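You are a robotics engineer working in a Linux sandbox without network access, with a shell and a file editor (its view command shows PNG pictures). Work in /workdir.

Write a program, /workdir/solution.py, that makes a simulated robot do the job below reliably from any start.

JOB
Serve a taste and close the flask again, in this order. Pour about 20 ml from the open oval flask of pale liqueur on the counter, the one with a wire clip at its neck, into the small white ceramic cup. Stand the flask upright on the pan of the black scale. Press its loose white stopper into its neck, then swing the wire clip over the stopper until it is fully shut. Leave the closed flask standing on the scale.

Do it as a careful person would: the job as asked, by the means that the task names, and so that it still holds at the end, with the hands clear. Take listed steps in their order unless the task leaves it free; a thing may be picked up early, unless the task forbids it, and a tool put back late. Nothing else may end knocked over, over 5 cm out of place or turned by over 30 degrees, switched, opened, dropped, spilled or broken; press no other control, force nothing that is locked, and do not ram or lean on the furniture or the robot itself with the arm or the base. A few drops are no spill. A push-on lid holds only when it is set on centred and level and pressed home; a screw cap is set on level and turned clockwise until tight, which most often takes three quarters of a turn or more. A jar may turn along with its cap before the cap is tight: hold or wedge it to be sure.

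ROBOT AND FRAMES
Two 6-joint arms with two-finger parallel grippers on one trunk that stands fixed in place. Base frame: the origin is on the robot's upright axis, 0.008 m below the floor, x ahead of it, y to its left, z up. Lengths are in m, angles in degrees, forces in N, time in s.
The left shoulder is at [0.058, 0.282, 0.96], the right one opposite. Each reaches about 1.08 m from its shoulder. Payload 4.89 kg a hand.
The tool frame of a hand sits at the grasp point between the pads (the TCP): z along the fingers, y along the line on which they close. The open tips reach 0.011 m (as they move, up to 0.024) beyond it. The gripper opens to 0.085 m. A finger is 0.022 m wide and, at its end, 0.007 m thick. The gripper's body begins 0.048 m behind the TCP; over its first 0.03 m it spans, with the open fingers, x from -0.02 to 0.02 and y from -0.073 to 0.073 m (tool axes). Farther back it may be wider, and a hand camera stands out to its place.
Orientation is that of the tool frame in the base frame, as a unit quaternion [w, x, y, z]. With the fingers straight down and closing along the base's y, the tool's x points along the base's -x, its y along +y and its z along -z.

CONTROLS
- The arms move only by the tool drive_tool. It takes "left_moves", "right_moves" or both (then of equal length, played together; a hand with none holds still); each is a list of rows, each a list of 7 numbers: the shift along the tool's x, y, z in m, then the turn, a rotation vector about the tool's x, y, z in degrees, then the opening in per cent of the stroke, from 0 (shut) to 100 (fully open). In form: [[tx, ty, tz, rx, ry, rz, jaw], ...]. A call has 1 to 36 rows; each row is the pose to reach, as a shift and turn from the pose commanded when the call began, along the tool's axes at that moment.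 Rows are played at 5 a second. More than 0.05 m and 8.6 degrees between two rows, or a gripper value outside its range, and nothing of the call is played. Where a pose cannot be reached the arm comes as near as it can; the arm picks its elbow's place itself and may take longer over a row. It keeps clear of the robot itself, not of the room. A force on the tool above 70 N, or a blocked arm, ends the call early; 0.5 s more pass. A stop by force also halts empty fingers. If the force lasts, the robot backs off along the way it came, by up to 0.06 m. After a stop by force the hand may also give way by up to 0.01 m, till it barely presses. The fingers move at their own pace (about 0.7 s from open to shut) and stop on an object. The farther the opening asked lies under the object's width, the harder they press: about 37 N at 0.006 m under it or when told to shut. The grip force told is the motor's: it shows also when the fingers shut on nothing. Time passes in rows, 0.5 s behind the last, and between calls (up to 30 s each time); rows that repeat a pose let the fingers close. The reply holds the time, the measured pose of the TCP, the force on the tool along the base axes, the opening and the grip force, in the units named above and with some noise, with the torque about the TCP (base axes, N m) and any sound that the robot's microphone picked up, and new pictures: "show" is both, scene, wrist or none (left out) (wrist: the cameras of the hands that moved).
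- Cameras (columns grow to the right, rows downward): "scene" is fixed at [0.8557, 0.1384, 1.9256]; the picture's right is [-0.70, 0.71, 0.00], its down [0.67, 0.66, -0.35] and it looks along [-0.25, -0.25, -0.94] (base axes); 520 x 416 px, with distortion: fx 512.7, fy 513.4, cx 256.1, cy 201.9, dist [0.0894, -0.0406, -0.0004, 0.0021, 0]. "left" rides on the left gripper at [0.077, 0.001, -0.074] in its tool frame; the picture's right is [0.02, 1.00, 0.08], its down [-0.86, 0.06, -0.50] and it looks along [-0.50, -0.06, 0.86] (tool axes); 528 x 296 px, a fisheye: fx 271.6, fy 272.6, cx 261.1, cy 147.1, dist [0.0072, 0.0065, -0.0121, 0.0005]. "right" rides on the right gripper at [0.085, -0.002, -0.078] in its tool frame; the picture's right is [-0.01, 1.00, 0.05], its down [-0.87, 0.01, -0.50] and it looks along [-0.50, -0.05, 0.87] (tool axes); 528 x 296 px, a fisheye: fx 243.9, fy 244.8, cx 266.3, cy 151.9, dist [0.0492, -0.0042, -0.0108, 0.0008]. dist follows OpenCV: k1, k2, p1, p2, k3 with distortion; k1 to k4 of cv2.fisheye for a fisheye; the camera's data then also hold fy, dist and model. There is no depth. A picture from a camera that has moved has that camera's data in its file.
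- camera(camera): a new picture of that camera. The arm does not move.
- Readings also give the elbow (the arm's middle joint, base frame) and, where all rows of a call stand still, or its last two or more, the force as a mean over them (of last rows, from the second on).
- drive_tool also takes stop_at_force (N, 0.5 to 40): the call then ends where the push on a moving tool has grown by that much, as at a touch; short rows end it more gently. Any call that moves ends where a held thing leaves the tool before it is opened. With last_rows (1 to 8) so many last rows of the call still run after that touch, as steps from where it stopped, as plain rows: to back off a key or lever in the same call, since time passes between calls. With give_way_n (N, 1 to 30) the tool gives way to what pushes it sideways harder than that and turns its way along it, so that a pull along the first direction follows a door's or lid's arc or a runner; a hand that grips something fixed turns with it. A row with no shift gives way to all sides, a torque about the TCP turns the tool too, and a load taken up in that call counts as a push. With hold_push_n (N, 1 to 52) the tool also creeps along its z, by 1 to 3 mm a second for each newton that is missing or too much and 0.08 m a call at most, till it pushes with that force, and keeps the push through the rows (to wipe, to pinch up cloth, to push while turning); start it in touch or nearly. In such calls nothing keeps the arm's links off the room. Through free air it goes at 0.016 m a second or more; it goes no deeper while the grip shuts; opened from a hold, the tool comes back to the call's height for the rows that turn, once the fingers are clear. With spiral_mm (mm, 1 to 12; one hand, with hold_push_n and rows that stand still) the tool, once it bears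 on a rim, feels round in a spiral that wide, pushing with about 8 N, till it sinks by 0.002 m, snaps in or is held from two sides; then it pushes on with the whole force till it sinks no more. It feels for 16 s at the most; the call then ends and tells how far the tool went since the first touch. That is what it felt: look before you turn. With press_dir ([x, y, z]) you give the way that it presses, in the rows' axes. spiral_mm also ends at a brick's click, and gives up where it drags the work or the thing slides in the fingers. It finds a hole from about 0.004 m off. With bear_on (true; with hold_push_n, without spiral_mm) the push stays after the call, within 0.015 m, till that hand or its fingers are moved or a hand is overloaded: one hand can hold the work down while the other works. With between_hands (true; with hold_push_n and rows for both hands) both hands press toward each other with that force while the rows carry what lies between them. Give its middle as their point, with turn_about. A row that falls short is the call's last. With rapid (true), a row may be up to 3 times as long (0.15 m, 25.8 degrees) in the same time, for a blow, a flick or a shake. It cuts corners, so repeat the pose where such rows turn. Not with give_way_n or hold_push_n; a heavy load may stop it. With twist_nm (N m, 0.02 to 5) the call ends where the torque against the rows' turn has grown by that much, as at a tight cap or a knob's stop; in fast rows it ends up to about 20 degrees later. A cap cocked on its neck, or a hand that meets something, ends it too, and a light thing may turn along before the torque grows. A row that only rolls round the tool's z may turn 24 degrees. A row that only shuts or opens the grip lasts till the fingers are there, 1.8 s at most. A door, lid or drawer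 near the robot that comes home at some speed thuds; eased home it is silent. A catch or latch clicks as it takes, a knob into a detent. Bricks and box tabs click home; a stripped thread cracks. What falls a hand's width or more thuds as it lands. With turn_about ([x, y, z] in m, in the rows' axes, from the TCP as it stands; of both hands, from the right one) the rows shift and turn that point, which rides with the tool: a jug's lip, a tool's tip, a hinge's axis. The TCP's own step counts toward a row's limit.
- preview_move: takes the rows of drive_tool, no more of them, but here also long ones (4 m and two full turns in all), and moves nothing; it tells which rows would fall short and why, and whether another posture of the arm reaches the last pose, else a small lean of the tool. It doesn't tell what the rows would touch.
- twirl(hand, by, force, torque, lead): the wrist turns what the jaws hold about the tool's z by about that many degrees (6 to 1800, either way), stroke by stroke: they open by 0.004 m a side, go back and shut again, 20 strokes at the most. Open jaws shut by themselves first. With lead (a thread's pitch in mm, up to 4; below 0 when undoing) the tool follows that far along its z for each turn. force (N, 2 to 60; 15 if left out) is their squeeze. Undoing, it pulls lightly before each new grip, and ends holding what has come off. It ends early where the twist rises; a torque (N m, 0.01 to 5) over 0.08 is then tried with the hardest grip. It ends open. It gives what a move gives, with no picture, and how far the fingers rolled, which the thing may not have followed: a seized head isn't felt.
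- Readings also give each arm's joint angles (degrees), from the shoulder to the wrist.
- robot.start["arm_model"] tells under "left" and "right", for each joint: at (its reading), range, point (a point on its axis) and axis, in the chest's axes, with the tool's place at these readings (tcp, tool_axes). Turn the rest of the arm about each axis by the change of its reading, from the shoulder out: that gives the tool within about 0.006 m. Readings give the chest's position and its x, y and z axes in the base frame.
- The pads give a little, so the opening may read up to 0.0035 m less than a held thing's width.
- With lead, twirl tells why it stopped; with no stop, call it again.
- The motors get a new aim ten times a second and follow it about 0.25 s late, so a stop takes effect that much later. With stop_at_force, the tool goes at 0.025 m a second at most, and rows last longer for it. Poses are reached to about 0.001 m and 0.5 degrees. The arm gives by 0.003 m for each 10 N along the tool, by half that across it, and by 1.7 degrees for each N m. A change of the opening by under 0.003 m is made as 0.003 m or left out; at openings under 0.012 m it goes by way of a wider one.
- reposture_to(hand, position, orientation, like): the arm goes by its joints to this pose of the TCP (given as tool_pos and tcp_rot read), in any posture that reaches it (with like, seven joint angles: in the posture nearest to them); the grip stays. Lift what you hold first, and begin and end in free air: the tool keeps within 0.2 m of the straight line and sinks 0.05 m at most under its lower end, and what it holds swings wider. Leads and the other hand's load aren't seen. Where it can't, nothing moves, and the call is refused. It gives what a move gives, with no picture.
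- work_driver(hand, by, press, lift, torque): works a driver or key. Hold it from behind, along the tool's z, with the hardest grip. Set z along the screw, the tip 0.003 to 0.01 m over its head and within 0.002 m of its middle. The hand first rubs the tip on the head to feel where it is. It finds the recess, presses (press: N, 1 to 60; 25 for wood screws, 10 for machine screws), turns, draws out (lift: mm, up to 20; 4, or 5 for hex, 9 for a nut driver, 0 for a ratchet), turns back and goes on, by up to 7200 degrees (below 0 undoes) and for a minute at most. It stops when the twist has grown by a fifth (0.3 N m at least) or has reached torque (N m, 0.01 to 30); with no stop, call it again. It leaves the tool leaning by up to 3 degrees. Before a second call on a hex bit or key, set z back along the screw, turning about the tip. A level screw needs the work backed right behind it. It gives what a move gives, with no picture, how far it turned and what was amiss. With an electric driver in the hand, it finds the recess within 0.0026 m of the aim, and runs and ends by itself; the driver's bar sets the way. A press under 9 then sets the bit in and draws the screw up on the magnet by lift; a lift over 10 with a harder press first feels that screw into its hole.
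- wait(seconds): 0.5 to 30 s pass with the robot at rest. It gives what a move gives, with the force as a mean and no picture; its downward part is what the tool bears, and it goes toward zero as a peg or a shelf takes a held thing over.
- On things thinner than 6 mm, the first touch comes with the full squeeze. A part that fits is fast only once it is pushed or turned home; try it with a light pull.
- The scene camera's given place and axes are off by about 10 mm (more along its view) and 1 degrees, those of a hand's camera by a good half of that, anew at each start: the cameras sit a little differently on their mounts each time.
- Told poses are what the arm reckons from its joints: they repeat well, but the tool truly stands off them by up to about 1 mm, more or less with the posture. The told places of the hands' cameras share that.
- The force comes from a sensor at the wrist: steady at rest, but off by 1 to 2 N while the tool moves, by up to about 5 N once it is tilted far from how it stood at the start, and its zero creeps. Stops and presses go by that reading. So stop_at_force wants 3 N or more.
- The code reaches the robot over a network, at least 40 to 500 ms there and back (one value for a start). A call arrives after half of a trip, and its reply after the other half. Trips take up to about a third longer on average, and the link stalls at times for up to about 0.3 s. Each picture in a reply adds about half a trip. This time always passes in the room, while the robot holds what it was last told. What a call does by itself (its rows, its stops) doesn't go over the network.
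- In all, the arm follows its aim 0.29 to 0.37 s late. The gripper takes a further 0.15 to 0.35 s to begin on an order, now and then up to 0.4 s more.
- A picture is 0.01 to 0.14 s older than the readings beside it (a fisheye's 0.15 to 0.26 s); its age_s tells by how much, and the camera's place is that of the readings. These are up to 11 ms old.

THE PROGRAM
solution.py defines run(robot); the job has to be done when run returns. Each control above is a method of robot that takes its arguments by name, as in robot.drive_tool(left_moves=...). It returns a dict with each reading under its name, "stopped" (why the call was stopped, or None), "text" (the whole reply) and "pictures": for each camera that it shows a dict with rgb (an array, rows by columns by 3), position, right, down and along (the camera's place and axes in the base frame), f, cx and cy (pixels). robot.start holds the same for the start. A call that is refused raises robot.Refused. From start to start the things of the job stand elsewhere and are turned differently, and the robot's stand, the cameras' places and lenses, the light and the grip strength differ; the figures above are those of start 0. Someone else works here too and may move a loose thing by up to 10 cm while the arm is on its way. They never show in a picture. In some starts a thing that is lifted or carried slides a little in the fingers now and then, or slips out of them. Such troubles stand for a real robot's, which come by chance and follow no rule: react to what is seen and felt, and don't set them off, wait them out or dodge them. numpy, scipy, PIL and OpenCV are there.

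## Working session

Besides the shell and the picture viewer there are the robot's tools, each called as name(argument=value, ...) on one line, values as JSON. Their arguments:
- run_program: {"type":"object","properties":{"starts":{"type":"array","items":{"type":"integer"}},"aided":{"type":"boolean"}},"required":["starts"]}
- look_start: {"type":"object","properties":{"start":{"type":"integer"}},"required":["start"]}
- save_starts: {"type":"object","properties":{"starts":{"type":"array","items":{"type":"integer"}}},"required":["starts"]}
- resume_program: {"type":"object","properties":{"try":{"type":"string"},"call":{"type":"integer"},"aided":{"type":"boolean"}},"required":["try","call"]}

Start 0 reads:
time_s: 0.0
left_tool_pos: [0.4857, 0.2801, 1.1975]
left_tcp_rot: [0.0, -0.002, 1.0, 0.0]
left_force: [0.0, 0.0, 0.0]
left_ft_torque: [0.0, 0.0, 0.0]
left_finger_gap: 0.0853
left_grip_force: 0.0
left_joint angles: [0.8, -8.1, 0.0, 89.5, 81.4, 90.0, 0.9]
left_elbow: [-0.0001, 0.4139, 1.381]
right_tool_pos: [0.3734, -0.1053, 1.2778]
right_tcp_rot: [0.0, 0.0, 1.0, 0.0]
right_force: [0.0, 0.0, 0.0]
right_ft_torque: [0.0, 0.0, 0.0]
right_finger_gap: 0.0853
right_grip_force: 0.1
right_joint angles: [27.5, -5.9, 0.0, 75.4, 69.5, 90.0, 27.5]
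right_elbow: [0.018, -0.4342, 1.3832]
chest position: [-0.0002, -0.0, 0.9599]
chest axes: [[1.0, -0.0001, 0.0], [0.0001, 1.0, 0.0], [0.0, 0.0, 1.0]]
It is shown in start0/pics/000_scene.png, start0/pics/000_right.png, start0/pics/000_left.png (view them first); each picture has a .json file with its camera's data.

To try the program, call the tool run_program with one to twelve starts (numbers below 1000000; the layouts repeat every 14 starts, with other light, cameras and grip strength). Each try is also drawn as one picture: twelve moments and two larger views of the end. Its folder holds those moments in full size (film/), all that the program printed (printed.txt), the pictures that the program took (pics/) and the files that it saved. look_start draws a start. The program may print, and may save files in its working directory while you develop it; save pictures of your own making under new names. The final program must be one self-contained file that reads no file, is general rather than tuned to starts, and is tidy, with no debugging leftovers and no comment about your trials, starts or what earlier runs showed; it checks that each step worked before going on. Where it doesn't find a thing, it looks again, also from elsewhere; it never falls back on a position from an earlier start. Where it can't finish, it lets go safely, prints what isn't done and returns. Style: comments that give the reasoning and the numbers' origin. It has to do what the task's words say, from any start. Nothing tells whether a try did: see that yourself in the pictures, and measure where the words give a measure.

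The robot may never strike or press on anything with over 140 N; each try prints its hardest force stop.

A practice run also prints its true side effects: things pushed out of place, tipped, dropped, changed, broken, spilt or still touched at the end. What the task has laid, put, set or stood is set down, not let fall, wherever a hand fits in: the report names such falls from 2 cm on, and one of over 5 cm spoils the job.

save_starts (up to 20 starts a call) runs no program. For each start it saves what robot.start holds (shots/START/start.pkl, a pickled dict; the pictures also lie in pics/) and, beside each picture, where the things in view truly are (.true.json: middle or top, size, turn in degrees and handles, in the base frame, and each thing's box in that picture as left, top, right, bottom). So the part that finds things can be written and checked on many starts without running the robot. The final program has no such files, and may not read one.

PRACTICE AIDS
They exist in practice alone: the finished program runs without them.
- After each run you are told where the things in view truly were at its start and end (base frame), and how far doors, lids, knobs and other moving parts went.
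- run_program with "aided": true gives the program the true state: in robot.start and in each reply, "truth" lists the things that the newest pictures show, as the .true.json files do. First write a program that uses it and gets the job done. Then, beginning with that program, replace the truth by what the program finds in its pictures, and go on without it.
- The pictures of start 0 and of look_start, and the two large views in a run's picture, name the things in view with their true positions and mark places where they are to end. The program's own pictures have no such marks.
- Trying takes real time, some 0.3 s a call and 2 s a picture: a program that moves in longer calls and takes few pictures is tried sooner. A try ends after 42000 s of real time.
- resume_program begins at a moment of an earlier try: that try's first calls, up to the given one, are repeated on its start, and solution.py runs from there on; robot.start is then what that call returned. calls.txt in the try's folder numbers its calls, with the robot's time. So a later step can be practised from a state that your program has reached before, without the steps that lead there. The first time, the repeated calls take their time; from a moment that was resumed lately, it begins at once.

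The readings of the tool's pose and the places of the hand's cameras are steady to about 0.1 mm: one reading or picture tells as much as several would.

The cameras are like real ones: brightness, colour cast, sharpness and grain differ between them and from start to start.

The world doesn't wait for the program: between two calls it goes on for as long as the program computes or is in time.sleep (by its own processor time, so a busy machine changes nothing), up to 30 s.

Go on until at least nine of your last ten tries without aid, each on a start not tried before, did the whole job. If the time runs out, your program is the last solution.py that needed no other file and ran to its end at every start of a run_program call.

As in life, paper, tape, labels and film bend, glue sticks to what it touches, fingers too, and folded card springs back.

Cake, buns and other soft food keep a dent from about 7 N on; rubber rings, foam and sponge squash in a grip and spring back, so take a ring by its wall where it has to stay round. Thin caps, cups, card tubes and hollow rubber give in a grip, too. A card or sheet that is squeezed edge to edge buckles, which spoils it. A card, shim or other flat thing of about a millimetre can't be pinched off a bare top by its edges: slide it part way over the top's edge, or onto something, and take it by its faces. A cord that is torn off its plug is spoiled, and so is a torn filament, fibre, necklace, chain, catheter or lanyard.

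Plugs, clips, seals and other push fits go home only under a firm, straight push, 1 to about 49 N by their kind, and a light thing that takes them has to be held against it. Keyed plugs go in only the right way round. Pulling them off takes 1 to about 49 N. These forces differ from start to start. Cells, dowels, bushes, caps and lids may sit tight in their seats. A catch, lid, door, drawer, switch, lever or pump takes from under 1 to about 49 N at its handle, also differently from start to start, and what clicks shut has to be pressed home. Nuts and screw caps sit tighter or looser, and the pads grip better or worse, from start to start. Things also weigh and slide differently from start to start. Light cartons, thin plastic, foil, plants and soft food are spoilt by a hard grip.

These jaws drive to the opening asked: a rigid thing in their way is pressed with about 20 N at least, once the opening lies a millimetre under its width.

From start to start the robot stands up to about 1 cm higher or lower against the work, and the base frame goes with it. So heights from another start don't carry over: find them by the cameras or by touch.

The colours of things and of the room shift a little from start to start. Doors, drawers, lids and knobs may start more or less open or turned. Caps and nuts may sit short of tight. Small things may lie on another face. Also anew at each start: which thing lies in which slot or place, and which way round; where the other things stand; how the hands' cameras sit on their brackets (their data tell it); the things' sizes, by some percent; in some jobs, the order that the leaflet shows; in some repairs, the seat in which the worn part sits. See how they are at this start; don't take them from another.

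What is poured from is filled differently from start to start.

```bash
cd /workdir; ls -laR . | head -50; cat start0/pics/*.json; nproc; free -g; python3 -c "import cv2, numpy, scipy; print(cv2.__version__, numpy.__version__, scipy.__version__)"
```

```text
.:
total 16
drwxr-xr-x  4 agent agent 4096 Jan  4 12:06 .
drwxr-xr-x 22 root  root  4096 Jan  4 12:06 ..
drwxr-xr-x  2 agent agent 4096 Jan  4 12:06 pics
drwxr-xr-x  3 agent agent 4096 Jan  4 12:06 start0

./pics:
total 8
drwxr-xr-x 2 agent agent 4096 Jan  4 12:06 .
drwxr-xr-x 4 agent agent 4096 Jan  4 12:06 ..

./start0:
total 12
drwxr-xr-x 3 agent agent 4096 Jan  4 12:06 .
drwxr-xr-x 4 agent agent 4096 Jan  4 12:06 ..
drwxr-xr-x 2 agent agent 4096 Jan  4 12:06 pics

./start0/pics:
total 740
drwxr-xr-x 2 agent agent   4096 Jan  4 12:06 .
drwxr-xr-x 3 agent agent   4096 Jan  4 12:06 ..
-rw-r--r-- 1 agent agent    275 Jan  1  1970 000_left.json
-rw-r--r-- 1 agent agent 217675 Jan  1  1970 000_left.png
-rw-r--r-- 1 agent agent    276 Jan  1  1970 000_right.json
-rw-r--r-- 1 agent agent 204339 Jan  1  1970 000_right.png
-rw-r--r-- 1 agent agent    275 Jan  1  1970 000_scene.json
-rw-r--r-- 1 agent agent 307512 Jan  1  1970 000_scene.png
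{"position": [0.4088, 0.2809, 1.2711], "right": [-0.0248, 0.9961, -0.0843], "down": [0.8638, 0.0638, 0.4999], "along": [0.5033, -0.0604, -0.862], "f": 271.6, "cx": 261.1, "cy": 147.1, "fy": 272.6, "dist": [0.0072, 0.0065, -0.0121, 0.0005], "model": "fisheye", "age_s": 0.258}{"position": [0.2896, -0.1076, 1.356], "right": [0.0101, 0.9988, -0.0481], "down": [0.8669, 0.0152, 0.4982], "along": [0.4983, -0.0467, -0.8658], "f": 243.9, "cx": 266.3, "cy": 151.9, "fy": 244.8, "dist": [0.0492, -0.0042, -0.0108, 0.0008], "model": "fisheye", "age_s": 0.233}{"position": [0.8557, 0.1384, 1.9256], "right": [-0.7045, 0.7097, 0.0], "down": [0.665, 0.6601, -0.3495], "along": [-0.248, -0.2462, -0.9369], "f": 512.7, "cx": 256.1, "cy": 201.9, "fy": 513.4, "dist": [0.0894, -0.0406, -0.0004, 0.0021, 0], "model": "radial", "age_s": 0.079}2
               total        used        free      shared  buff/cache   available
Mem:               3           0           3           0           0           3
Swap:              0           0           0
4.12.0 2.3.5 1.16.1
```

View /workdir/start0/pics/000_scene.png

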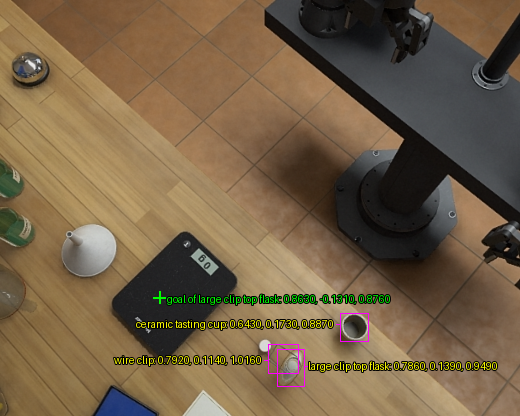

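View /workdir/start0/pics/000_right.png

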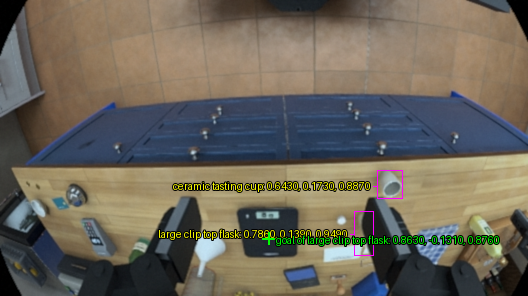

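View /workdir/start0/pics/000_left.png

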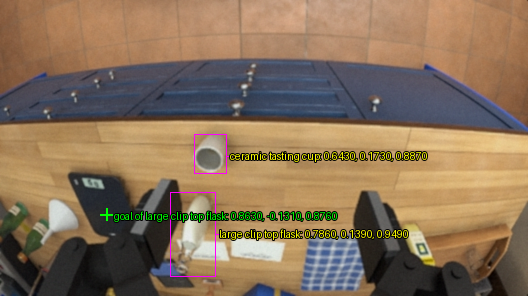

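save_starts(starts=[0,1,2,3,4,5,6,7,8,9,10,11,12,13,14,15,16,17,18,19])

```text
shots/0: start.pkl, pics/000_scene.true.json, pics/000_right.true.json, pics/000_left.true.json
shots/1: start.pkl, pics/000_scene.true.json, pics/000_right.true.json, pics/000_left.true.json
shots/2: start.pkl, pics/000_scene.true.json, pics/000_right.true.json, pics/000_left.true.json
shots/3: start.pkl, pics/000_scene.true.json, pics/000_right.true.json, pics/000_left.true.json
shots/4: start.pkl, pics/000_scene.true.json, pics/000_right.true.json, pics/000_left.true.json
shots/5: start.pkl, pics/000_scene.true.json, pics/000_right.true.json, pics/000_left.true.json
shots/6: start.pkl, pics/000_scene.true.json, pics/000_right.true.json, pics/000_left.true.json
shots/7: start.pkl, pics/000_scene.true.json, pics/000_right.true.json, pics/000_left.true.json
shots/8: start.pkl, pics/000_scene.true.json, pics/000_right.true.json, pics/000_left.true.json
shots/9: start.pkl, pics/000_scene.true.json, pics/000_right.true.json, pics/000_left.true.json
shots/10: start.pkl, pics/000_scene.true.json, pics/000_right.true.json, pics/000_left.true.json
shots/11: start.pkl, pics/000_scene.true.json, pics/000_right.true.json, pics/000_left.true.json
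shots/12: start.pkl, pics/000_scene.true.json, pics/000_right.true.json, pics/000_left.true.json
shots/13: start.pkl, pics/000_scene.true.json, pics/000_right.true.json, pics/000_left.true.json
shots/14: start.pkl, pics/000_scene.true.json, pics/000_right.true.json, pics/000_left.true.json
shots/15: start.pkl, pics/000_scene.true.json, pics/000_right.true.json, pics/000_left.true.json
shots/16: start.pkl, pics/000_scene.true.json, pics/000_right.true.json, pics/000_left.true.json
shots/17: start.pkl, pics/000_scene.true.json, pics/000_right.true.json, pics/000_left.true.json
shots/18: start.pkl, pics/000_scene.true.json, pics/000_right.true.json, pics/000_left.true.json
shots/19: start.pkl, pics/000_scene.true.json, pics/000_right.true.json, pics/000_left.true.json
```

look_start(start=1)

```text
time_s: 0.0
left_tool_pos: [0.4328, 0.1944, 1.2649]
left_tcp_rot: [0.0, 0.001, 1.0, 0.0]
left_force: [0.0, 0.0, 0.0]
left_ft_torque: [0.0, 0.0, 0.0]
left_finger_gap: 0.0851
left_grip_force: 0.0
left_joint angles: [13.3, -7.6, 0.0, 78.9, 71.3, 90.0, 13.2]
left_elbow: [0.0031, 0.4261, 1.3811]
right_tool_pos: [0.4122, -0.2345, 1.2775]
right_tcp_rot: [0.0, -0.001, 1.0, 0.001]
right_force: [0.0, 0.0, 0.0]
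right_ft_torque: [0.0, 0.0, 0.0]
right_finger_gap: 0.0851
right_grip_force: 0.1
right_joint angles: [8.1, -12.2, 0.0, 80.6, 68.5, 89.9, 7.9]
right_elbow: [-0.03, -0.426, 1.3751]
chest position: [0.0001, -0.0, 0.9601]
chest axes: [[1.0, 0.0, 0.0], [0.0, 1.0, 0.0], [0.0, 0.0, 1.0]]
pictures: runs/002_start1/pics/000_scene.png, runs/002_start1/pics/000_right.png, runs/002_start1/pics/000_left.png
```

```bash
cd /workdir; cat shots/0/pics/000_scene.true.json; echo; cat shots/0/pics/000_left.true.json; echo; ls shots/0/pics; python3 -c "
import pickle
s=pickle.load(open('shots/0/start.pkl','rb'))
for k,v in s.items():
    if k!='pictures': print(k,repr(v))
for k,v in s['pictures'].items(): print(k,{a:(b if a!='rgb' else b.shape) for a,b in v.items()})
"
```

```text
{"time_s": 0.0, "things": [{"name": "large clip top flask", "centre": [0.786, 0.139, 0.949], "size": [0.071, 0.034, 0.182], "yaw": 13.0, "tilt": 0, "foot_top_z": [0.858, 1.04], "box": [277, 349, 304, 386]}, {"name": "ceramic tasting cup", "centre": [0.643, 0.173, 0.887], "size": [0.05, 0.049, 0.058], "yaw": -179.0, "tilt": 0, "foot_top_z": [0.858, 0.916], "box": [340, 313, 368, 341]}, {"name": "kitchen scale pan", "top": [0.863, -0.131, 0.876], "size": [0.146, 0.14], "yaw": -88.0}, {"name": "wire clip", "centre": [0.792, 0.114, 1.016], "handles": [[0.795, 0.099, 1.018]], "moves": "turns", "axis": [0.97, 0.23, 0.0], "pivot": [0.786, 0.139, 1.014], "now": 85.0, "shut_open": [0.0, 85.0], "box": [268, 344, 298, 373]}]}
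{"time_s": 0.0, "things": [{"name": "large clip top flask", "centre": [0.786, 0.139, 0.949], "size": [0.071, 0.034, 0.182], "yaw": 13.0, "tilt": 0, "foot_top_z": [0.858, 1.04], "box": [170, 192, 215, 276]}, {"name": "ceramic tasting cup", "centre": [0.643, 0.173, 0.887], "size": [0.05, 0.049, 0.058], "yaw": -179.0, "tilt": 0, "foot_top_z": [0.858, 0.916], "box": [194, 134, 226, 173]}, {"name": "kitchen scale pan", "top": [0.863, -0.131, 0.876], "size": [0.146, 0.14], "yaw": -88.0}, {"name": "wire clip", "centre": [0.792, 0.114, 1.016], "handles": [[0.795, 0.099, 1.018]], "moves": "turns", "axis": [0.97, 0.23, 0.0], "pivot": [0.786, 0.139, 1.014], "now": 85.0, "shut_open": [0.0, 85.0]}]}
000_left.json
000_left.png
000_left.true.json
000_right.json
000_right.png
000_right.true.json
000_scene.json
000_scene.png
000_scene.true.json
stopped None
text 'time_s: 0.0\nleft_tool_pos: [0.4857, 0.2801, 1.1975]\nleft_tcp_rot: [0.0, -0.002, 1.0, 0.0]\nleft_force: [0.0, 0.0, 0.0]\nleft_ft_torque: [0.0, 0.0, 0.0]\nleft_finger_gap: 0.0853\nleft_grip_force: 0.0\nleft_joint angles: [0.8, -8.1, 0.0, 89.5, 81.4, 90.0, 0.9]\nleft_elbow: [-0.0001, 0.4139, 1.381]\nright_tool_pos: [0.3734, -0.1053, 1.2778]\nright_tcp_rot: [0.0, 0.0, 1.0, 0.0]\nright_force: [0.0, 0.0, 0.0]\nright_ft_torque: [0.0, 0.0, 0.0]\nright_finger_gap: 0.0853\nright_grip_force: 0.1\nright_joint angles: [27.5, -5.9, 0.0, 75.4, 69.5, 90.0, 27.5]\nright_elbow: [0.018, -0.4342, 1.3832]\nchest position: [-0.0002, -0.0, 0.9599]\nchest axes: [[1.0, -0.0001, 0.0], [0.0001, 1.0, 0.0], [0.0, 0.0, 1.0]]'
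time_s 0.0
left_tool_pos [0.4857, 0.2801, 1.1975]
left_tcp_rot [0.0, -0.002, 1.0, 0.0]
left_force [0.0, 0.0, 0.0]
left_ft_torque [0.0, 0.0, 0.0]
left_finger_gap 0.0853
left_grip_force 0.0
left_joint angles [0.8, -8.1, 0.0, 89.5, 81.4, 90.0, 0.9]
left_elbow [-0.0001, 0.4139, 1.381]
right_tool_pos [0.3734, -0.1053, 1.2778]
right_tcp_rot [0.0, 0.0, 1.0, 0.0]
right_force [0.0, 0.0, 0.0]
right_ft_torque [0.0, 0.0, 0.0]
right_finger_gap 0.0853
right_grip_force 0.1
right_joint angles [27.5, -5.9, 0.0, 75.4, 69.5, 90.0, 27.5]
right_elbow [0.018, -0.4342, 1.3832]
chest position [-0.0002, -0.0, 0.9599]
chest axes [[1.0, -0.0001, 0.0], [0.0001, 1.0, 0.0], [0.0, 0.0, 1.0]]
arm_model {'left': {'at': [0.77, -8.1, 0.0, 89.49, 81.36, 89.96, 0.92], 'range': [[-170.0, 170.0], [-95.0, 112.0], [0.0, 0.0], [2.0, 164.0], [-66.0, 273.0], [-170.0, 170.0], [-175.0, 175.0]], 'point': [[0.06, 0.42, 0.0], [0.0582, 0.282, 0.0], [0.0582, 0.282, 0.0], [0.0, 0.4138, 0.4208], [0.3876, 0.4086, 0.4795], [0.3859, 0.2816, 0.4795], [0.4858, 0.2802, 0.3795]], 'axis': [[0.0, 0.0, -1.0], [0.0134, 0.9999, 0.0], [0.0, 0.0, 0.0], [0.0134, 0.9999, 0.0], [-0.0134, -0.9999, 0.0], [0.9999, -0.0134, -0.0003], [0.0003, 0.0007, 1.0]], 'slides': [False, False, False, False, False, False, False], 'tcp': [0.4858, 0.2801, 0.2374], 'tool_axes': [[-1.0, -0.0028, 0.0003], [-0.0028, 1.0, -0.0007], [-0.0003, -0.0007, -1.0]]}, 'right': {'at': [27.54, -5.9, 0.0, 75.44, 69.51, 89.97, 27.54], 'range': [[-170.0, 170.0], [-95.0, 112.0], [0.0, 0.0], [2.0, 164.0], [-66.0, 273.0], [-170.0, 170.0], [-175.0, 175.0]], 'point': [[0.06, -0.42, 0.0], [-0.0038, -0.2976, 0.0], [-0.0038, -0.2976, 0.0], [0.018, -0.434, 0.4227], [0.3437, -0.2642, 0.5598], [0.2849, -0.1516, 0.5598], [0.3736, -0.1053, 0.4598]], 'axis': [[0.0, 0.0, 1.0], [-0.4623, 0.8867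, 0.0], [0.0, 0.0, 0.0], [-0.4623, 0.8867, 0.0], [0.4623, -0.8867, 0.0], [-0.8867, -0.4623, 0.0004], [-0.0006, 0.0003, -1.0]], 'slides': [False, False, False, False, False, False, False], 'tcp': [0.3735, -0.1053, 0.3177], 'tool_axes': [[-1.0, 0.0, 0.0006], [0.0, 1.0, 0.0003], [-0.0006, 0.0003, -1.0]]}}
scene {'position': array([0.8557, 0.1384, 1.9256]), 'right': array([-0.7045,  0.7097,  0.    ]), 'down': array([ 0.665 ,  0.6601, -0.3495]), 'along': array([-0.248 , -0.2462, -0.9369]), 'f': 512.7, 'cx': 256.1, 'cy': 201.9, 'fy': 513.4, 'dist': array([ 0.0894, -0.0406, -0.0004,  0.0021,  0.    ]), 'model': 'radial', 'age_s': 0.079, 'rgb': (416, 520, 3)}
right {'position': array([ 0.2896, -0.1076,  1.356 ]), 'right': array([ 0.0101,  0.9988, -0.0481]), 'down': array([0.8669, 0.0152, 0.4982]), 'along': array([ 0.4983, -0.0467, -0.8658]), 'f': 243.9, 'cx': 266.3, 'cy': 151.9, 'fy': 244.8, 'dist': array([ 0.0492, -0.0042, -0.0108,  0.0008]), 'model': 'fisheye', 'age_s': 0.233, 'rgb': (296, 528, 3)}
left {'position': array([0.4088, 0.2809, 1.2711]), 'right': array([-0.0248,  0.9961, -0.0843]), 'down': array([0.8638, 0.0638, 0.4999]), 'along': array([ 0.5033, -0.0604, -0.862 ]), 'f': 271.6, 'cx': 261.1, 'cy': 147.1, 'fy': 272.6, 'dist': array([ 0.0072,  0.0065, -0.0121,  0.0005]), 'model': 'fisheye', 'age_s': 0.258, 'rgb': (296, 528, 3)}
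```

```bash
cd /workdir; python3 -c "
import json
for i in range(20):
    d={}
    for c in ['scene','left','right']:
        t=json.load(open(f'shots/{i}/pics/000_{c}.true.json'))
        print(i,c,json.dumps(t)[:0],end=' ')
    print()
" >/dev/null; python3 -c "
import cv2,numpy as np
ims=[cv2.imread(f'/workdir/shots/{i}/pics/000_scene.png') for i in range(16)]
print([i.shape for i in ims])
ims=[cv2.resize(i,(520,416)) for i in ims]
for k in range(2):
  cv2.imwrite(f'/workdir/pics/m{k}.png',np.vstack([np.hstack(ims[k*8+r*4:k*8+r*4+4]) for r in range(2)]))
"
```

```text
[(416, 520, 3), (416, 520, 3), (416, 520, 3), (416, 520, 3), (416, 520, 3), (416, 520, 3), (416, 520, 3), (416, 520, 3), (416, 520, 3), (416, 520, 3), (416, 520, 3), (416, 520, 3), (416, 520, 3), (416, 520, 3), (416, 520, 3), (416, 520, 3)]
```

View /workdir/pics/m0.png

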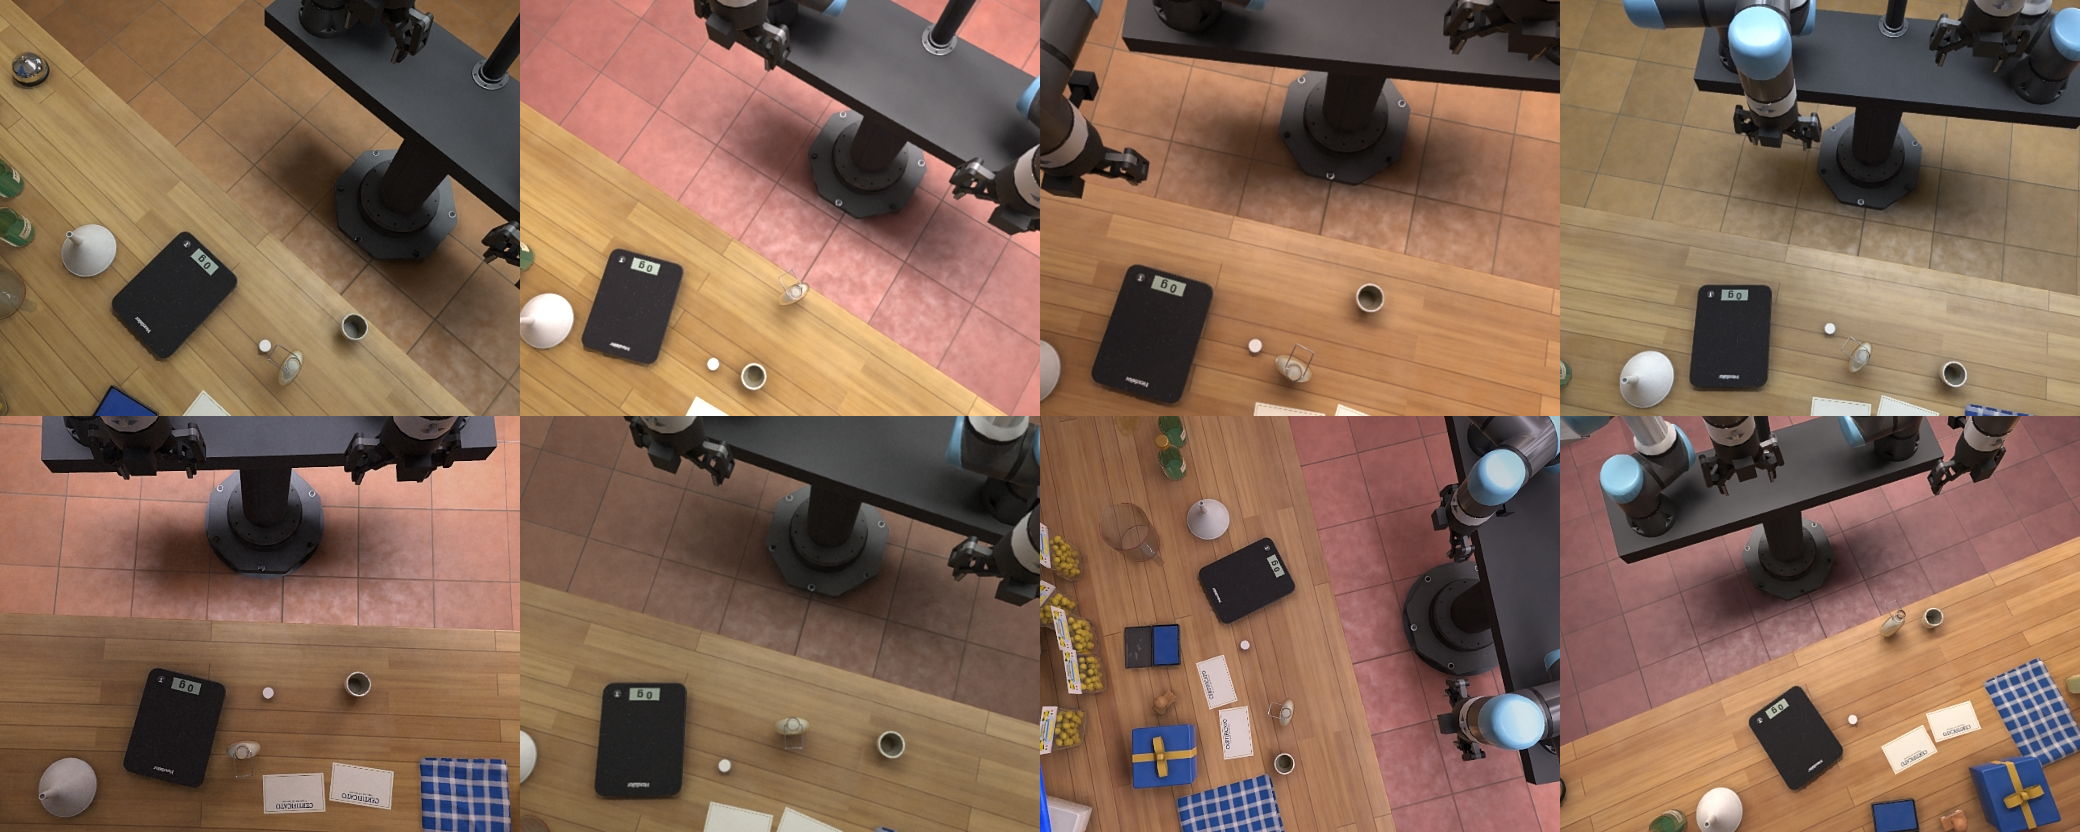

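View /workdir/pics/m1.png

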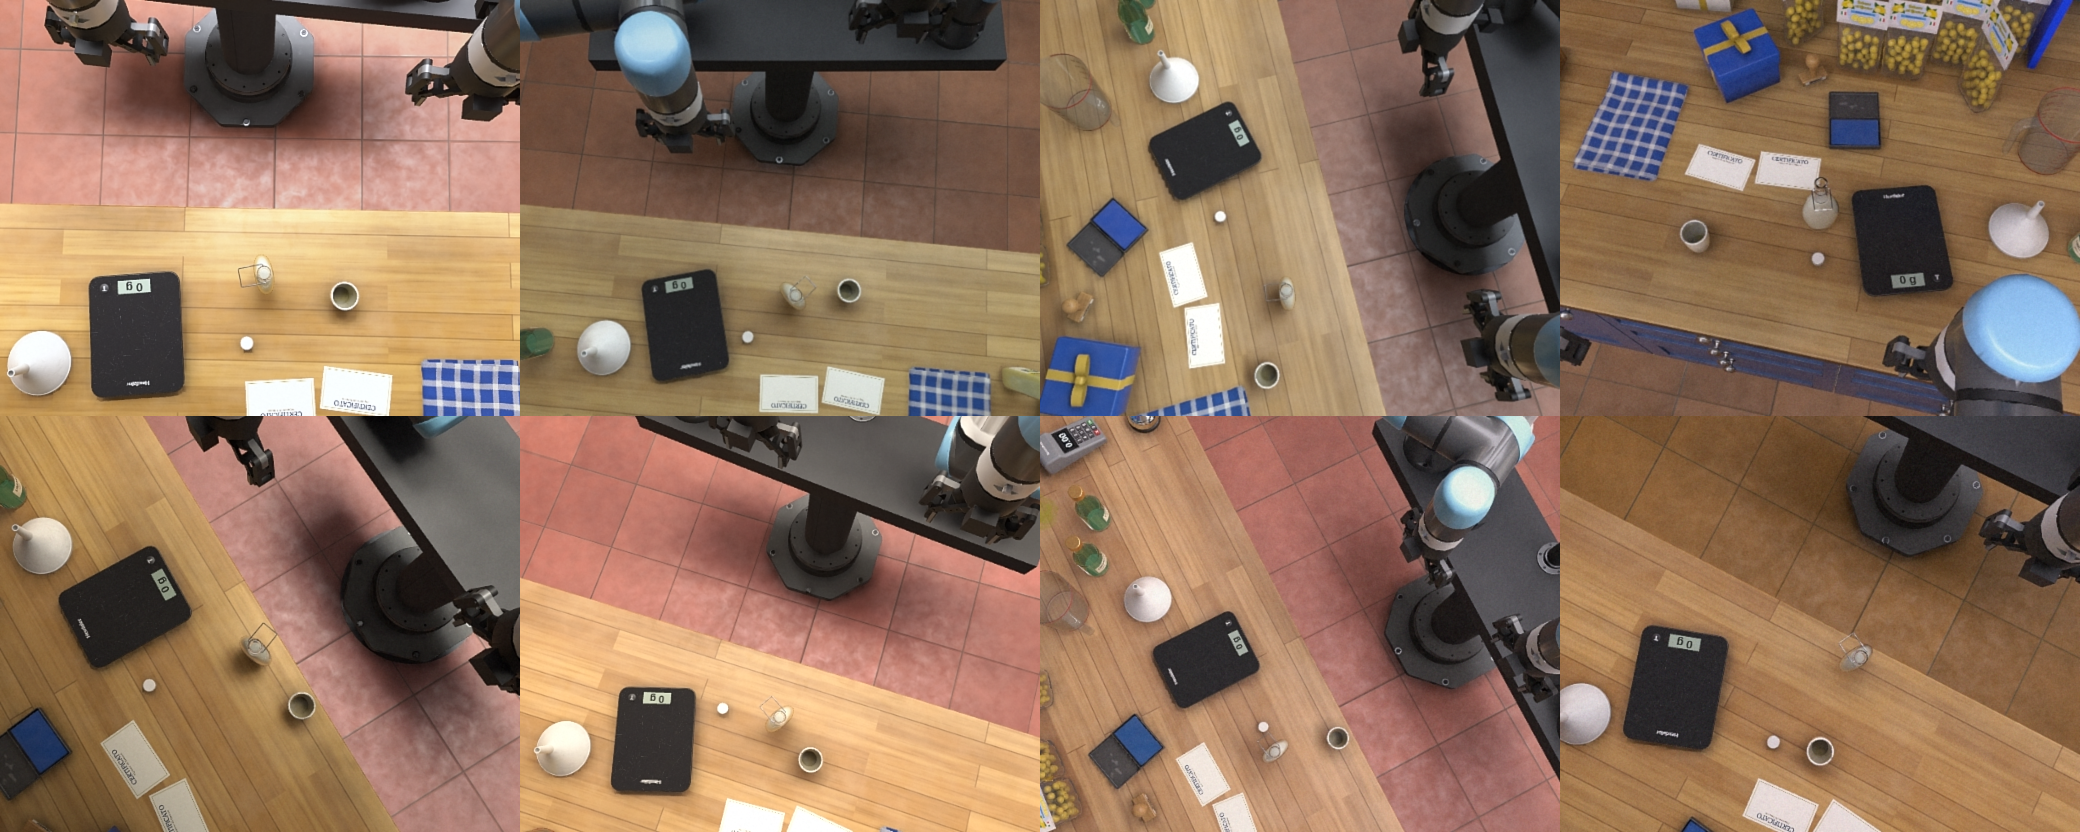

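```bash
cd /workdir; python3 -c "
import json,pickle
for i in range(20):
    d={}
    for c in ['scene','left','right']:
        t=json.load(open(f'shots/{i}/pics/000_{c}.true.json'))
        for th in t['things']: d.setdefault(th['name'],th)
    s=pickle.load(open(f'shots/{i}/start.pkl','rb'))
    print('==',i, s['left_tool_pos'],s['right_tool_pos'], s['pictures']['scene']['position'], s['pictures']['scene']['f'], s['pictures']['left']['f'], s['pictures']['right']['f'])
    for n,th in d.items(): print('  ',{k:v for k,v in th.items() if k not in('box','moves','shut_open')}.values())
"
```

```text
== 0 [0.4857, 0.2801, 1.1975] [0.3734, -0.1053, 1.2778] [0.8557 0.1384 1.9256] 512.7 271.6 243.9
   dict_values(['large clip top flask', [0.786, 0.139, 0.949], [0.071, 0.034, 0.182], 13.0, 0, [0.858, 1.04]])
   dict_values(['ceramic tasting cup', [0.643, 0.173, 0.887], [0.05, 0.049, 0.058], -179.0, 0, [0.858, 0.916]])
   dict_values(['kitchen scale pan', [0.863, -0.131, 0.876], [0.146, 0.14], -88.0])
   dict_values(['wire clip', [0.792, 0.114, 1.016], [[0.795, 0.099, 1.018]], [0.97, 0.23, 0.0], [0.786, 0.139, 1.014], 85.0])
== 1 [0.4328, 0.1944, 1.2649] [0.4122, -0.2345, 1.2775] [0.7268 0.0192 1.9612] 491.9 238.4 240.4
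   dict_values(['large clip top flask', [0.665, 0.025, 0.942], [0.071, 0.034, 0.182], -28.0, 0, [0.851, 1.033]])
   dict_values(['ceramic tasting cup', [0.849, 0.042, 0.88], [0.05, 0.049, 0.058], 112.0, 0, [0.851, 0.909]])
   dict_values(['kitchen scale pan', [0.885, -0.254, 0.869], [0.146, 0.14], -73.0])
   dict_values(['wire clip', [0.653, 0.002, 1.009], [[0.646, -0.01, 1.01]], [0.88, -0.47, 0.0], [0.665, 0.025, 1.007], 85.0])
== 2 [0.376, 0.0956, 1.2849] [0.5677, -0.3933, 1.1999] [ 0.7435 -0.1138  1.9385] 548.5 239.4 259.0
   dict_values(['large clip top flask', [0.811, -0.104, 0.949], [0.071, 0.034, 0.182], -110.0, 0, [0.858, 1.04]])
   dict_values(['ceramic tasting cup', [0.676, 0.021, 0.888], [0.05, 0.049, 0.058], -44.0, 0, [0.858, 0.917]])
   dict_values(['kitchen scale pan', [0.796, -0.368, 0.876], [0.146, 0.14], -99.0])
   dict_values(['wire clip', [0.786, -0.095, 1.017], [[0.773, -0.09, 1.018]], [-0.34, -0.94, 0.0], [0.811, -0.104, 1.014], 85.0])
   dict_values(['kitchen scale tare button', [0.684, -0.406, 0.877], [[0.684, -0.406, 0.879]], [0.0, 0.0, -1.0], -0.0])
   dict_values(['kitchen scale', [0.778, -0.365, 0.867], [0.17, 0.22, 0.018], -99.0, 0, [0.858, 0.876]])
== 3 [0.3749, 0.1001, 1.2815] [0.5199, -0.2105, 1.1979] [ 0.8999 -0.0697  1.9695] 474.1 271.5 264.7
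   dict_values(['large clip top flask', [0.867, -0.016, 0.948], [0.071, 0.034, 0.182], -28.0, 0, [0.857, 1.039]])
   dict_values(['ceramic tasting cup', [0.877, 0.184, 0.886], [0.05, 0.049, 0.058], -133.0, 0, [0.857, 0.915]])
   dict_values(['kitchen scale pan', [0.868, -0.3, 0.875], [0.146, 0.14], -84.0])
   dict_values(['wire clip', [0.855, -0.038, 1.015], [[0.848, -0.051, 1.016]], [0.88, -0.48, 0.0], [0.867, -0.016, 1.013], 85.0])
   dict_values(['kitchen scale tare button', [0.77, -0.366, 0.876], [[0.77, -0.366, 0.877]], [0.0, 0.0, -1.0], -0.0])
== 4 [0.4471, 0.1579, 1.2391] [0.4386, -0.1811, 1.2578] [ 0.8058 -0.0499  1.9144] 491.9 266.8 262.0
   dict_values(['large clip top flask', [0.856, -0.079, 0.941], [0.071, 0.034, 0.182], 95.0, 0, [0.85, 1.032]])
   dict_values(['ceramic tasting cup', [0.735, 0.159, 0.879], [0.05, 0.049, 0.058], -97.0, 0, [0.85, 0.908]])
   dict_values(['kitchen scale pan', [0.825, -0.227, 0.868], [0.146, 0.14], -105.0])
   dict_values(['wire clip', [0.882, -0.077, 1.008], [[0.896, -0.076, 1.009]], [-0.08, 1.0, 0.0], [0.856, -0.079, 1.006], 85.0])
== 5 [0.4708, 0.3044, 1.2458] [0.4418, -0.1727, 1.2197] [0.7726 0.1039 1.9722] 528.0 262.7 248.7
   dict_values(['large clip top flask', [0.746, 0.111, 0.948], [0.071, 0.034, 0.182], 113.0, 0, [0.857, 1.039]])
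   dict_values(['ceramic tasting cup', [0.712, 0.303, 0.886], [0.05, 0.049, 0.058], 45.0, 0, [0.857, 0.915]])
   dict_values(['kitchen scale pan', [0.886, -0.159, 0.875], [0.146, 0.14], -70.0])
   dict_values(['wire clip', [0.77, 0.121, 1.015], [[0.783, 0.126, 1.016]], [-0.39, 0.92, 0.0], [0.746, 0.111, 1.013], 85.0])
== 6 [0.4606, 0.3196, 1.2486] [0.3848, -0.0505, 1.2104] [0.7536 0.2552 2.3058] 552.1 249.1 266.3
   dict_values(['large clip top flask', [0.778, 0.259, 0.936], [0.071, 0.034, 0.182], 66.0, 0, [0.845, 1.027]])
   dict_values(['ceramic tasting cup', [0.805, 0.381, 0.874], [0.05, 0.049, 0.058], -30.0, 0, [0.845, 0.904]])
   dict_values(['kitchen scale pan', [0.843, -0.099, 0.863], [0.146, 0.14], -73.0])
   dict_values(['wire clip', [0.802, 0.249, 1.003], [[0.815, 0.243, 1.005]], [0.4, 0.92, 0.0], [0.778, 0.259, 1.001], 85.0])
== 7 [0.4604, 0.3198, 1.1946] [0.3713, -0.1115, 1.2875] [ 0.8442 -0.1262  1.9687] 401.7 263.1 249.4
   dict_values(['large clip top flask', [0.67, 0.141, 0.947], [0.071, 0.034, 0.182], -82.0, 0, [0.856, 1.038]])
   dict_values(['ceramic tasting cup', [0.683, 0.26, 0.885], [0.05, 0.049, 0.058], 57.0, 0, [0.856, 0.914]])
   dict_values(['kitchen scale pan', [0.874, -0.194, 0.874], [0.146, 0.14], -74.0])
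   dict_values(['wire clip', [0.644, 0.138, 1.014], [[0.63, 0.136, 1.015]], [0.14, -0.99, 0.0], [0.67, 0.141, 1.012], 85.0])
== 8 [0.4888, 0.3551, 1.2087] [0.4634, -0.1029, 1.1865] [0.7621 0.1308 1.9556] 566.8 274.5 249.5
   dict_values(['large clip top flask', [0.741, 0.129, 0.949], [0.071, 0.034, 0.182], 17.0, 0, [0.858, 1.04]])
   dict_values(['ceramic tasting cup', [0.763, 0.278, 0.887], [0.05, 0.049, 0.058], -180.0, 0, [0.858, 0.916]])
   dict_values(['kitchen scale pan', [0.891, -0.091, 0.876], [0.146, 0.14], -80.0])
   dict_values(['wire clip', [0.748, 0.105, 1.016], [[0.753, 0.091, 1.017]], [0.96, 0.29, 0.0], [0.741, 0.129, 1.014], 85.0])
== 9 [0.3721, 0.1108, 1.2751] [0.5191, -0.2109, 1.2151] [ 0.7825 -0.0918  1.9543] 476.6 234.0 248.1
   dict_values(['large clip top flask', [0.775, -0.03, 0.951], [0.071, 0.034, 0.182], -138.0, 0, [0.86, 1.042]])
   dict_values(['ceramic tasting cup', [0.765, 0.093, 0.889], [0.05, 0.049, 0.058], 79.0, 0, [0.86, 0.918]])
   dict_values(['kitchen scale pan', [0.852, -0.265, 0.878], [0.146, 0.14], -80.0])
   dict_values(['wire clip', [0.758, -0.011, 1.018], [[0.748, 0.0, 1.019]], [-0.75, -0.66, 0.0], [0.775, -0.03, 1.016], 85.0])
   dict_values(['kitchen scale tare button', [0.759, -0.337, 0.879], [[0.759, -0.337, 0.88]], [0.0, 0.0, -1.0], -0.0])
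== 10 [0.4982, 0.3602, 1.1946] [0.4643, -0.0948, 1.1756] [0.7584 0.28   1.9462] 495.3 245.0 241.1
   dict_values(['large clip top flask', [0.764, 0.217, 0.931], [0.071, 0.034, 0.182], 85.0, 0, [0.84, 1.022]])
   dict_values(['ceramic tasting cup', [0.837, 0.368, 0.869], [0.05, 0.049, 0.058], 115.0, 0, [0.84, 0.898]])
   dict_values(['kitchen scale pan', [0.899, -0.142, 0.858], [0.146, 0.14], -74.0])
   dict_values(['wire clip', [0.789, 0.215, 0.998], [[0.804, 0.213, 0.999]], [0.09, 1.0, 0.0], [0.764, 0.217, 0.996], 85.0])
== 11 [0.4142, 0.231, 1.2706] [0.5224, -0.2033, 1.1988] [ 0.3788 -0.0868  1.8679] 557.6 253.7 266.3
   dict_values(['large clip top flask', [0.804, 0.036, 0.949], [0.071, 0.034, 0.182], -66.0, 0, [0.858, 1.04]])
   dict_values(['ceramic tasting cup', [0.693, 0.247, 0.887], [0.05, 0.049, 0.058], 76.0, 0, [0.858, 0.916]])
   dict_values(['kitchen scale pan', [0.836, -0.115, 0.876], [0.146, 0.14], -67.0])
   dict_values(['wire clip', [0.781, 0.026, 1.016], [[0.767, 0.02, 1.018]], [0.41, -0.91, 0.0], [0.804, 0.036, 1.014], 85.0])
   dict_values(['kitchen scale tare button', [0.763, -0.207, 0.877], [[0.763, -0.207, 0.879]], [0.0, 0.0, -1.0], -0.0])
   dict_values(['bottle stopper', [0.731, 0.016, 0.867], [0.024, 0.024, 0.017], -122.0, 0, [0.858, 0.875]])
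== 12 [0.3744, 0.1028, 1.2509] [0.4757, -0.2959, 1.2089] [ 0.6276 -0.0134  1.9212] 543.5 263.7 245.3
   dict_values(['large clip top flask', [0.596, -0.073, 0.938], [0.071, 0.034, 0.182], -73.0, 0, [0.847, 1.029]])
   dict_values(['ceramic tasting cup', [0.58, 0.057, 0.876], [0.05, 0.049, 0.058], 160.0, 0, [0.847, 0.905]])
   dict_values(['kitchen scale pan', [0.777, -0.293, 0.865], [0.146, 0.14], -94.0])
   dict_values(['wire clip', [0.571, -0.081, 1.005], [[0.557, -0.085, 1.007]], [0.29, -0.96, 0.0], [0.596, -0.073, 1.003], 85.0])
   dict_values(['kitchen scale tare button', [0.669, -0.34, 0.866], [[0.669, -0.34, 0.868]], [0.0, 0.0, -1.0], -0.0])
== 13 [0.3963, 0.2604, 1.283] [0.3794, -0.08, 1.2441] [0.7741 0.1237 1.9689] 496.0 264.0 263.6
   dict_values(['large clip top flask', [0.755, 0.12, 0.948], [0.071, 0.034, 0.182], -26.0, 0, [0.857, 1.039]])
   dict_values(['ceramic tasting cup', [0.806, 0.212, 0.887], [0.05, 0.049, 0.058], -100.0, 0, [0.857, 0.916]])
   dict_values(['kitchen scale pan', [0.914, -0.108, 0.875], [0.146, 0.14], -68.0])
   dict_values(['wire clip', [0.743, 0.097, 1.016], [[0.737, 0.084, 1.017]], [0.9, -0.44, 0.0], [0.755, 0.12, 1.013], 85.0])
== 14 [0.3474, 0.1734, 1.2841] [0.3814, -0.0721, 1.2236] [0.7606 0.1366 2.2746] 580.2 246.5 227.9
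   dict_values(['large clip top flask', [0.786, 0.139, 0.949], [0.071, 0.034, 0.182], 13.0, 0, [0.858, 1.04]])
   dict_values(['ceramic tasting cup', [0.643, 0.173, 0.887], [0.05, 0.049, 0.058], -179.0, 0, [0.858, 0.916]])
   dict_values(['kitchen scale pan', [0.863, -0.131, 0.876], [0.146, 0.14], -88.0])
   dict_values(['wire clip', [0.792, 0.114, 1.016], [[0.795, 0.099, 1.018]], [0.97, 0.23, 0.0], [0.786, 0.139, 1.014], 85.0])
== 15 [0.4499, 0.1502, 1.1986] [0.364, -0.1339, 1.2657] [ 0.7023 -0.0403  1.9625] 552.1 250.6 250.1
   dict_values(['large clip top flask', [0.665, 0.025, 0.942], [0.071, 0.034, 0.182], -28.0, 0, [0.851, 1.033]])
   dict_values(['ceramic tasting cup', [0.849, 0.042, 0.88], [0.05, 0.049, 0.058], 112.0, 0, [0.851, 0.909]])
   dict_values(['kitchen scale pan', [0.885, -0.254, 0.869], [0.146, 0.14], -73.0])
   dict_values(['wire clip', [0.653, 0.002, 1.009], [[0.646, -0.01, 1.01]], [0.88, -0.47, 0.0], [0.665, 0.025, 1.007], 85.0])
== 16 [0.3668, 0.1279, 1.2729] [0.4239, -0.2122, 1.2436] [ 0.8083 -0.1083  1.9396] 559.4 250.8 253.1
   dict_values(['large clip top flask', [0.811, -0.103, 0.949], [0.071, 0.034, 0.182], -110.0, 0, [0.858, 1.04]])
   dict_values(['ceramic tasting cup', [0.676, 0.021, 0.888], [0.05, 0.049, 0.058], -44.0, 0, [0.858, 0.917]])
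   dict_values(['kitchen scale pan', [0.796, -0.368, 0.876], [0.146, 0.14], -99.0])
   dict_values(['wire clip', [0.786, -0.095, 1.017], [[0.773, -0.09, 1.018]], [-0.34, -0.94, 0.0], [0.811, -0.103, 1.014], 85.0])
== 17 [0.4315, 0.197, 1.2452] [0.5015, -0.2496, 1.2306] [0.9109 0.051  2.3092] 563.2 260.2 261.5
   dict_values(['large clip top flask', [0.867, -0.015, 0.948], [0.071, 0.034, 0.182], -28.0, 0, [0.857, 1.039]])
   dict_values(['ceramic tasting cup', [0.877, 0.185, 0.886], [0.05, 0.049, 0.058], -133.0, 0, [0.857, 0.915]])
   dict_values(['kitchen scale pan', [0.868, -0.3, 0.875], [0.146, 0.14], -84.0])
   dict_values(['wire clip', [0.855, -0.038, 1.015], [[0.848, -0.051, 1.016]], [0.88, -0.48, 0.0], [0.867, -0.015, 1.013], 85.0])
== 18 [0.3757, 0.0963, 1.2518] [0.3451, -0.1757, 1.2845] [ 0.8689 -0.0686  1.9172] 438.0 267.6 254.1
   dict_values(['large clip top flask', [0.856, -0.079, 0.941], [0.071, 0.034, 0.182], 95.0, 0, [0.85, 1.032]])
   dict_values(['ceramic tasting cup', [0.735, 0.159, 0.879], [0.05, 0.049, 0.058], -97.0, 0, [0.85, 0.908]])
   dict_values(['kitchen scale pan', [0.825, -0.227, 0.868], [0.146, 0.14], -105.0])
   dict_values(['wire clip', [0.882, -0.077, 1.008], [[0.896, -0.076, 1.009]], [-0.08, 1.0, 0.0], [0.856, -0.079, 1.006], 85.0])
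== 19 [0.4086, 0.2421, 1.2643] [0.4569, -0.126, 1.1876] [0.6855 0.112  1.9755] 550.9 261.9 263.0
   dict_values(['large clip top flask', [0.746, 0.111, 0.948], [0.071, 0.034, 0.182], 113.0, 0, [0.857, 1.039]])
   dict_values(['ceramic tasting cup', [0.712, 0.303, 0.886], [0.05, 0.049, 0.058], 45.0, 0, [0.857, 0.915]])
   dict_values(['kitchen scale pan', [0.886, -0.159, 0.875], [0.146, 0.14], -70.0])
   dict_values(['wire clip', [0.77, 0.121, 1.015], [[0.783, 0.126, 1.016]], [-0.39, 0.92, 0.0], [0.746, 0.111, 1.013], 85.0])
```

```bash
mkdir -p /workdir/dev; cd /workdir; cat > dev/base.py <<'EOF'
import math, pickle, json
import numpy as np, cv2
from scipy.spatial.transform import Rotation as Rot
UP=np.array([0,0,1.0])
def unit(v):
    v=np.asarray(v,float); return v/np.linalg.norm(v)
def rot(axis,deg): return Rot.from_rotvec(unit(axis)*math.radians(deg)).as_matrix()
def q2R(q): return Rot.from_quat([q[1],q[2],q[3],q[0]]).as_matrix()
def R2q(R):
    x,y,z,w=Rot.from_matrix(R).as_quat(); return [float(w),float(x),float(y),float(z)]
def heading(deg): return np.array([math.cos(math.radians(deg)),math.sin(math.radians(deg)),0.0])
def tool_R(yaw,pitch,cam_up=True):
    """fingers point along heading yaw, pitch below level; camera above (beyond, when pitch=90) or below"""
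    h=heading(yaw); p=math.radians(pitch)
    z=h*math.cos(p)-UP*math.sin(p); x=h*math.sin(p)+UP*math.cos(p)
    if not cam_up: x=-x
    return np.column_stack([x,np.cross(z,x),z])
class Kin:
    def __init__(s,start,side):
        m=start['arm_model'][side]; k=[0,1,3,4,5,6]
        s.at=np.array(m['at'])[k]; s.rng=np.array(m['range'])[k]
        C=np.array(start['chest axes']).T; c=np.array(start['chest position'])
        s.pt=np.array(m['point'])[k]@C.T+c; s.ax=np.array(m['axis'])[k]@C.T
        s.ax/=np.linalg.norm(s.ax,axis=1)[:,None]
        s.tcp=C@np.array(m['tcp'])+c; s.R=C@np.array(m['tool_axes']).T
    def fk(s,q):
        R=np.eye(3); t=np.zeros(3); P=[];A=[]
        for i in range(6):
            P.append(R@s.pt[i]+t); A.append(R@s.ax[i])
            Ri=cv2.Rodrigues(s.ax[i]*math.radians(q[i]-s.at[i]))[0]
            t=t+R@(s.pt[i]-Ri@s.pt[i]); R=R@Ri
        return R@s.tcp+t,R@s.R,np.array(P),np.array(A)
    def ik(s,p,R,q0,n=60):
        q=np.array(q0,float)
        for _ in range(n):
            pp,RR,P,A=s.fk(q)
            e=np.r_[p-pp,0.3*Rot.from_matrix(R@RR.T).as_rotvec()]
            if np.linalg.norm(e)<2e-4: return q
            J=np.vstack([np.cross(A,pp-P).T,0.3*A.T])
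            d=np.degrees(J.T@np.linalg.solve(J@J.T+1e-5*np.eye(6),e))
            q+=d*min(1,15/np.abs(d).max())
        return None
class Arm:
    def __init__(s,w,side):
        s.w=w; s.side=side; s.jaw=100.0; s.kin=Kin(w.robot.start,side) if 'arm_model' in w.robot.start else None
    def get(s,k): return s.w.last[s.side+'_'+k]
    @property
    def p(s): return np.array(s.get('tool_pos'))
    @property
    def R(s): return q2R(s.get('tcp_rot'))
    @property
    def q(s): return np.array(s.get('joint angles'))[[0,1,3,4,5,6]]
    def rows(s,rows,**kw):
        return s.w.note(s.w.robot.drive_tool(**{s.side+'_moves':[[float(v) for v in r] for r in rows]},**kw))
    def path(s,poses,**kw):
        r=None
        while poses:
            p0,R0=s.p,s.R
            rows=[list(R0.T@(p-p0))+list(np.degrees(Rot.from_matrix(R0.T@R).as_rotvec()))+[s.jaw] for p,R in poses[:36]]
            poses=poses[36:]
            r=s.rows(rows,**kw)
            if r['stopped']: print('STOP',s.side,r['stopped']); break
        return r
    def move(s,p=None,R=None,step=0.04,turn=7.5,**kw):
        p0,R0=s.p,s.R
        p=p0 if p is None else np.array(p,float); R=R0 if R is None else R
        rv=Rot.from_matrix(R0.T@R).as_rotvec()
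        n=max(1,math.ceil(max(np.linalg.norm(p-p0)/step,np.degrees(np.linalg.norm(rv))/turn)))
        return s.path([(p0+(p-p0)*k/n,R0@Rot.from_rotvec(rv*k/n).as_matrix()) for k in range(1,n+1)],**kw)
    def grip(s,gap,n=1):
        s.jaw=float(np.clip(gap/0.085*100,0,100)); return s.rows([[0]*6+[s.jaw]]*n)
    def reposture(s,p,R,like=None):
        kw={} if like is None else dict(like=[float(v) for v in (like[0],like[1],0,*like[2:])])
        return s.w.note(s.w.robot.reposture_to(hand=s.side,position=[float(v) for v in p],orientation=R2q(R),**kw))
    def look(s): return s.w.look(s.side)
class World:
    def __init__(s,robot):
        s.robot=robot; s.last=dict(robot.start); s.truth={}; s.note(robot.start)
        s.L=Arm(s,'left'); s.Rt=Arm(s,'right'); s.shots=[]
    def note(s,r):
        s.last.update(r)
        t=r.get('truth')
        if t:
            for th in (t['things'] if isinstance(t,dict) else t): s.truth[th['name']]=th
        return r
    def look(s,cam,tag=''):
        r=s.note(s.robot.camera(camera=cam)); pic=r['pictures'][cam]
        s.shots.append(dict(cam=cam,tag=tag,pic=pic,read={k:v for k,v in s.last.items() if k not in('pictures',)},truth=dict(s.truth)))
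        return pic
    def save(s): pickle.dump(s.shots,open('shots.pkl','wb'))
EOF
cat > dev/e1.py <<'EOF'
def run(robot):
    w=World(robot); L=w.L
    print(robot.start.get('truth'))
    f=w.truth['large clip top flask']; c=np.array(f['centre']); yaw=f['yaw']; z0=f['foot_top_z'][0]
    try:
        R=tool_R(0,30); p=np.array([0.55,0.2,1.15])
        q=L.kin.ik(p,R,[0,-10,110,-100+360,-90,0]); print(q)
        q2=L.kin.ik(p,R,[0,-10,110,0,-90,0]); print(q2)
        r=L.reposture(p,R,like=q2); print(r['text'])
        for y,pt,d,h in [(yaw,15,0.12,0.16),(yaw,0,0.12,0.13),(yaw-35,0,0.10,0.13),(yaw-60,5,0.10,0.13),(yaw-60,5,0.04,0.17),(yaw,60,0.03,0.22)]:
            R=tool_R(y,pt); p=np.array([c[0],c[1],z0+h])-heading(y)*d
            r=L.move(p,R); print(L.p,L.q,L.get('force'))
            L.look()
        r=robot.camera(camera='scene'); print(r['text'], r.keys(), r['truth'])
        r=robot.wait(seconds=2); print(r['text'], {k:v for k,v in r.items() if k!='text'})
    finally: w.save()
EOF
cat dev/base.py dev/e1.py > solution.py
```

```text
(no output)
```

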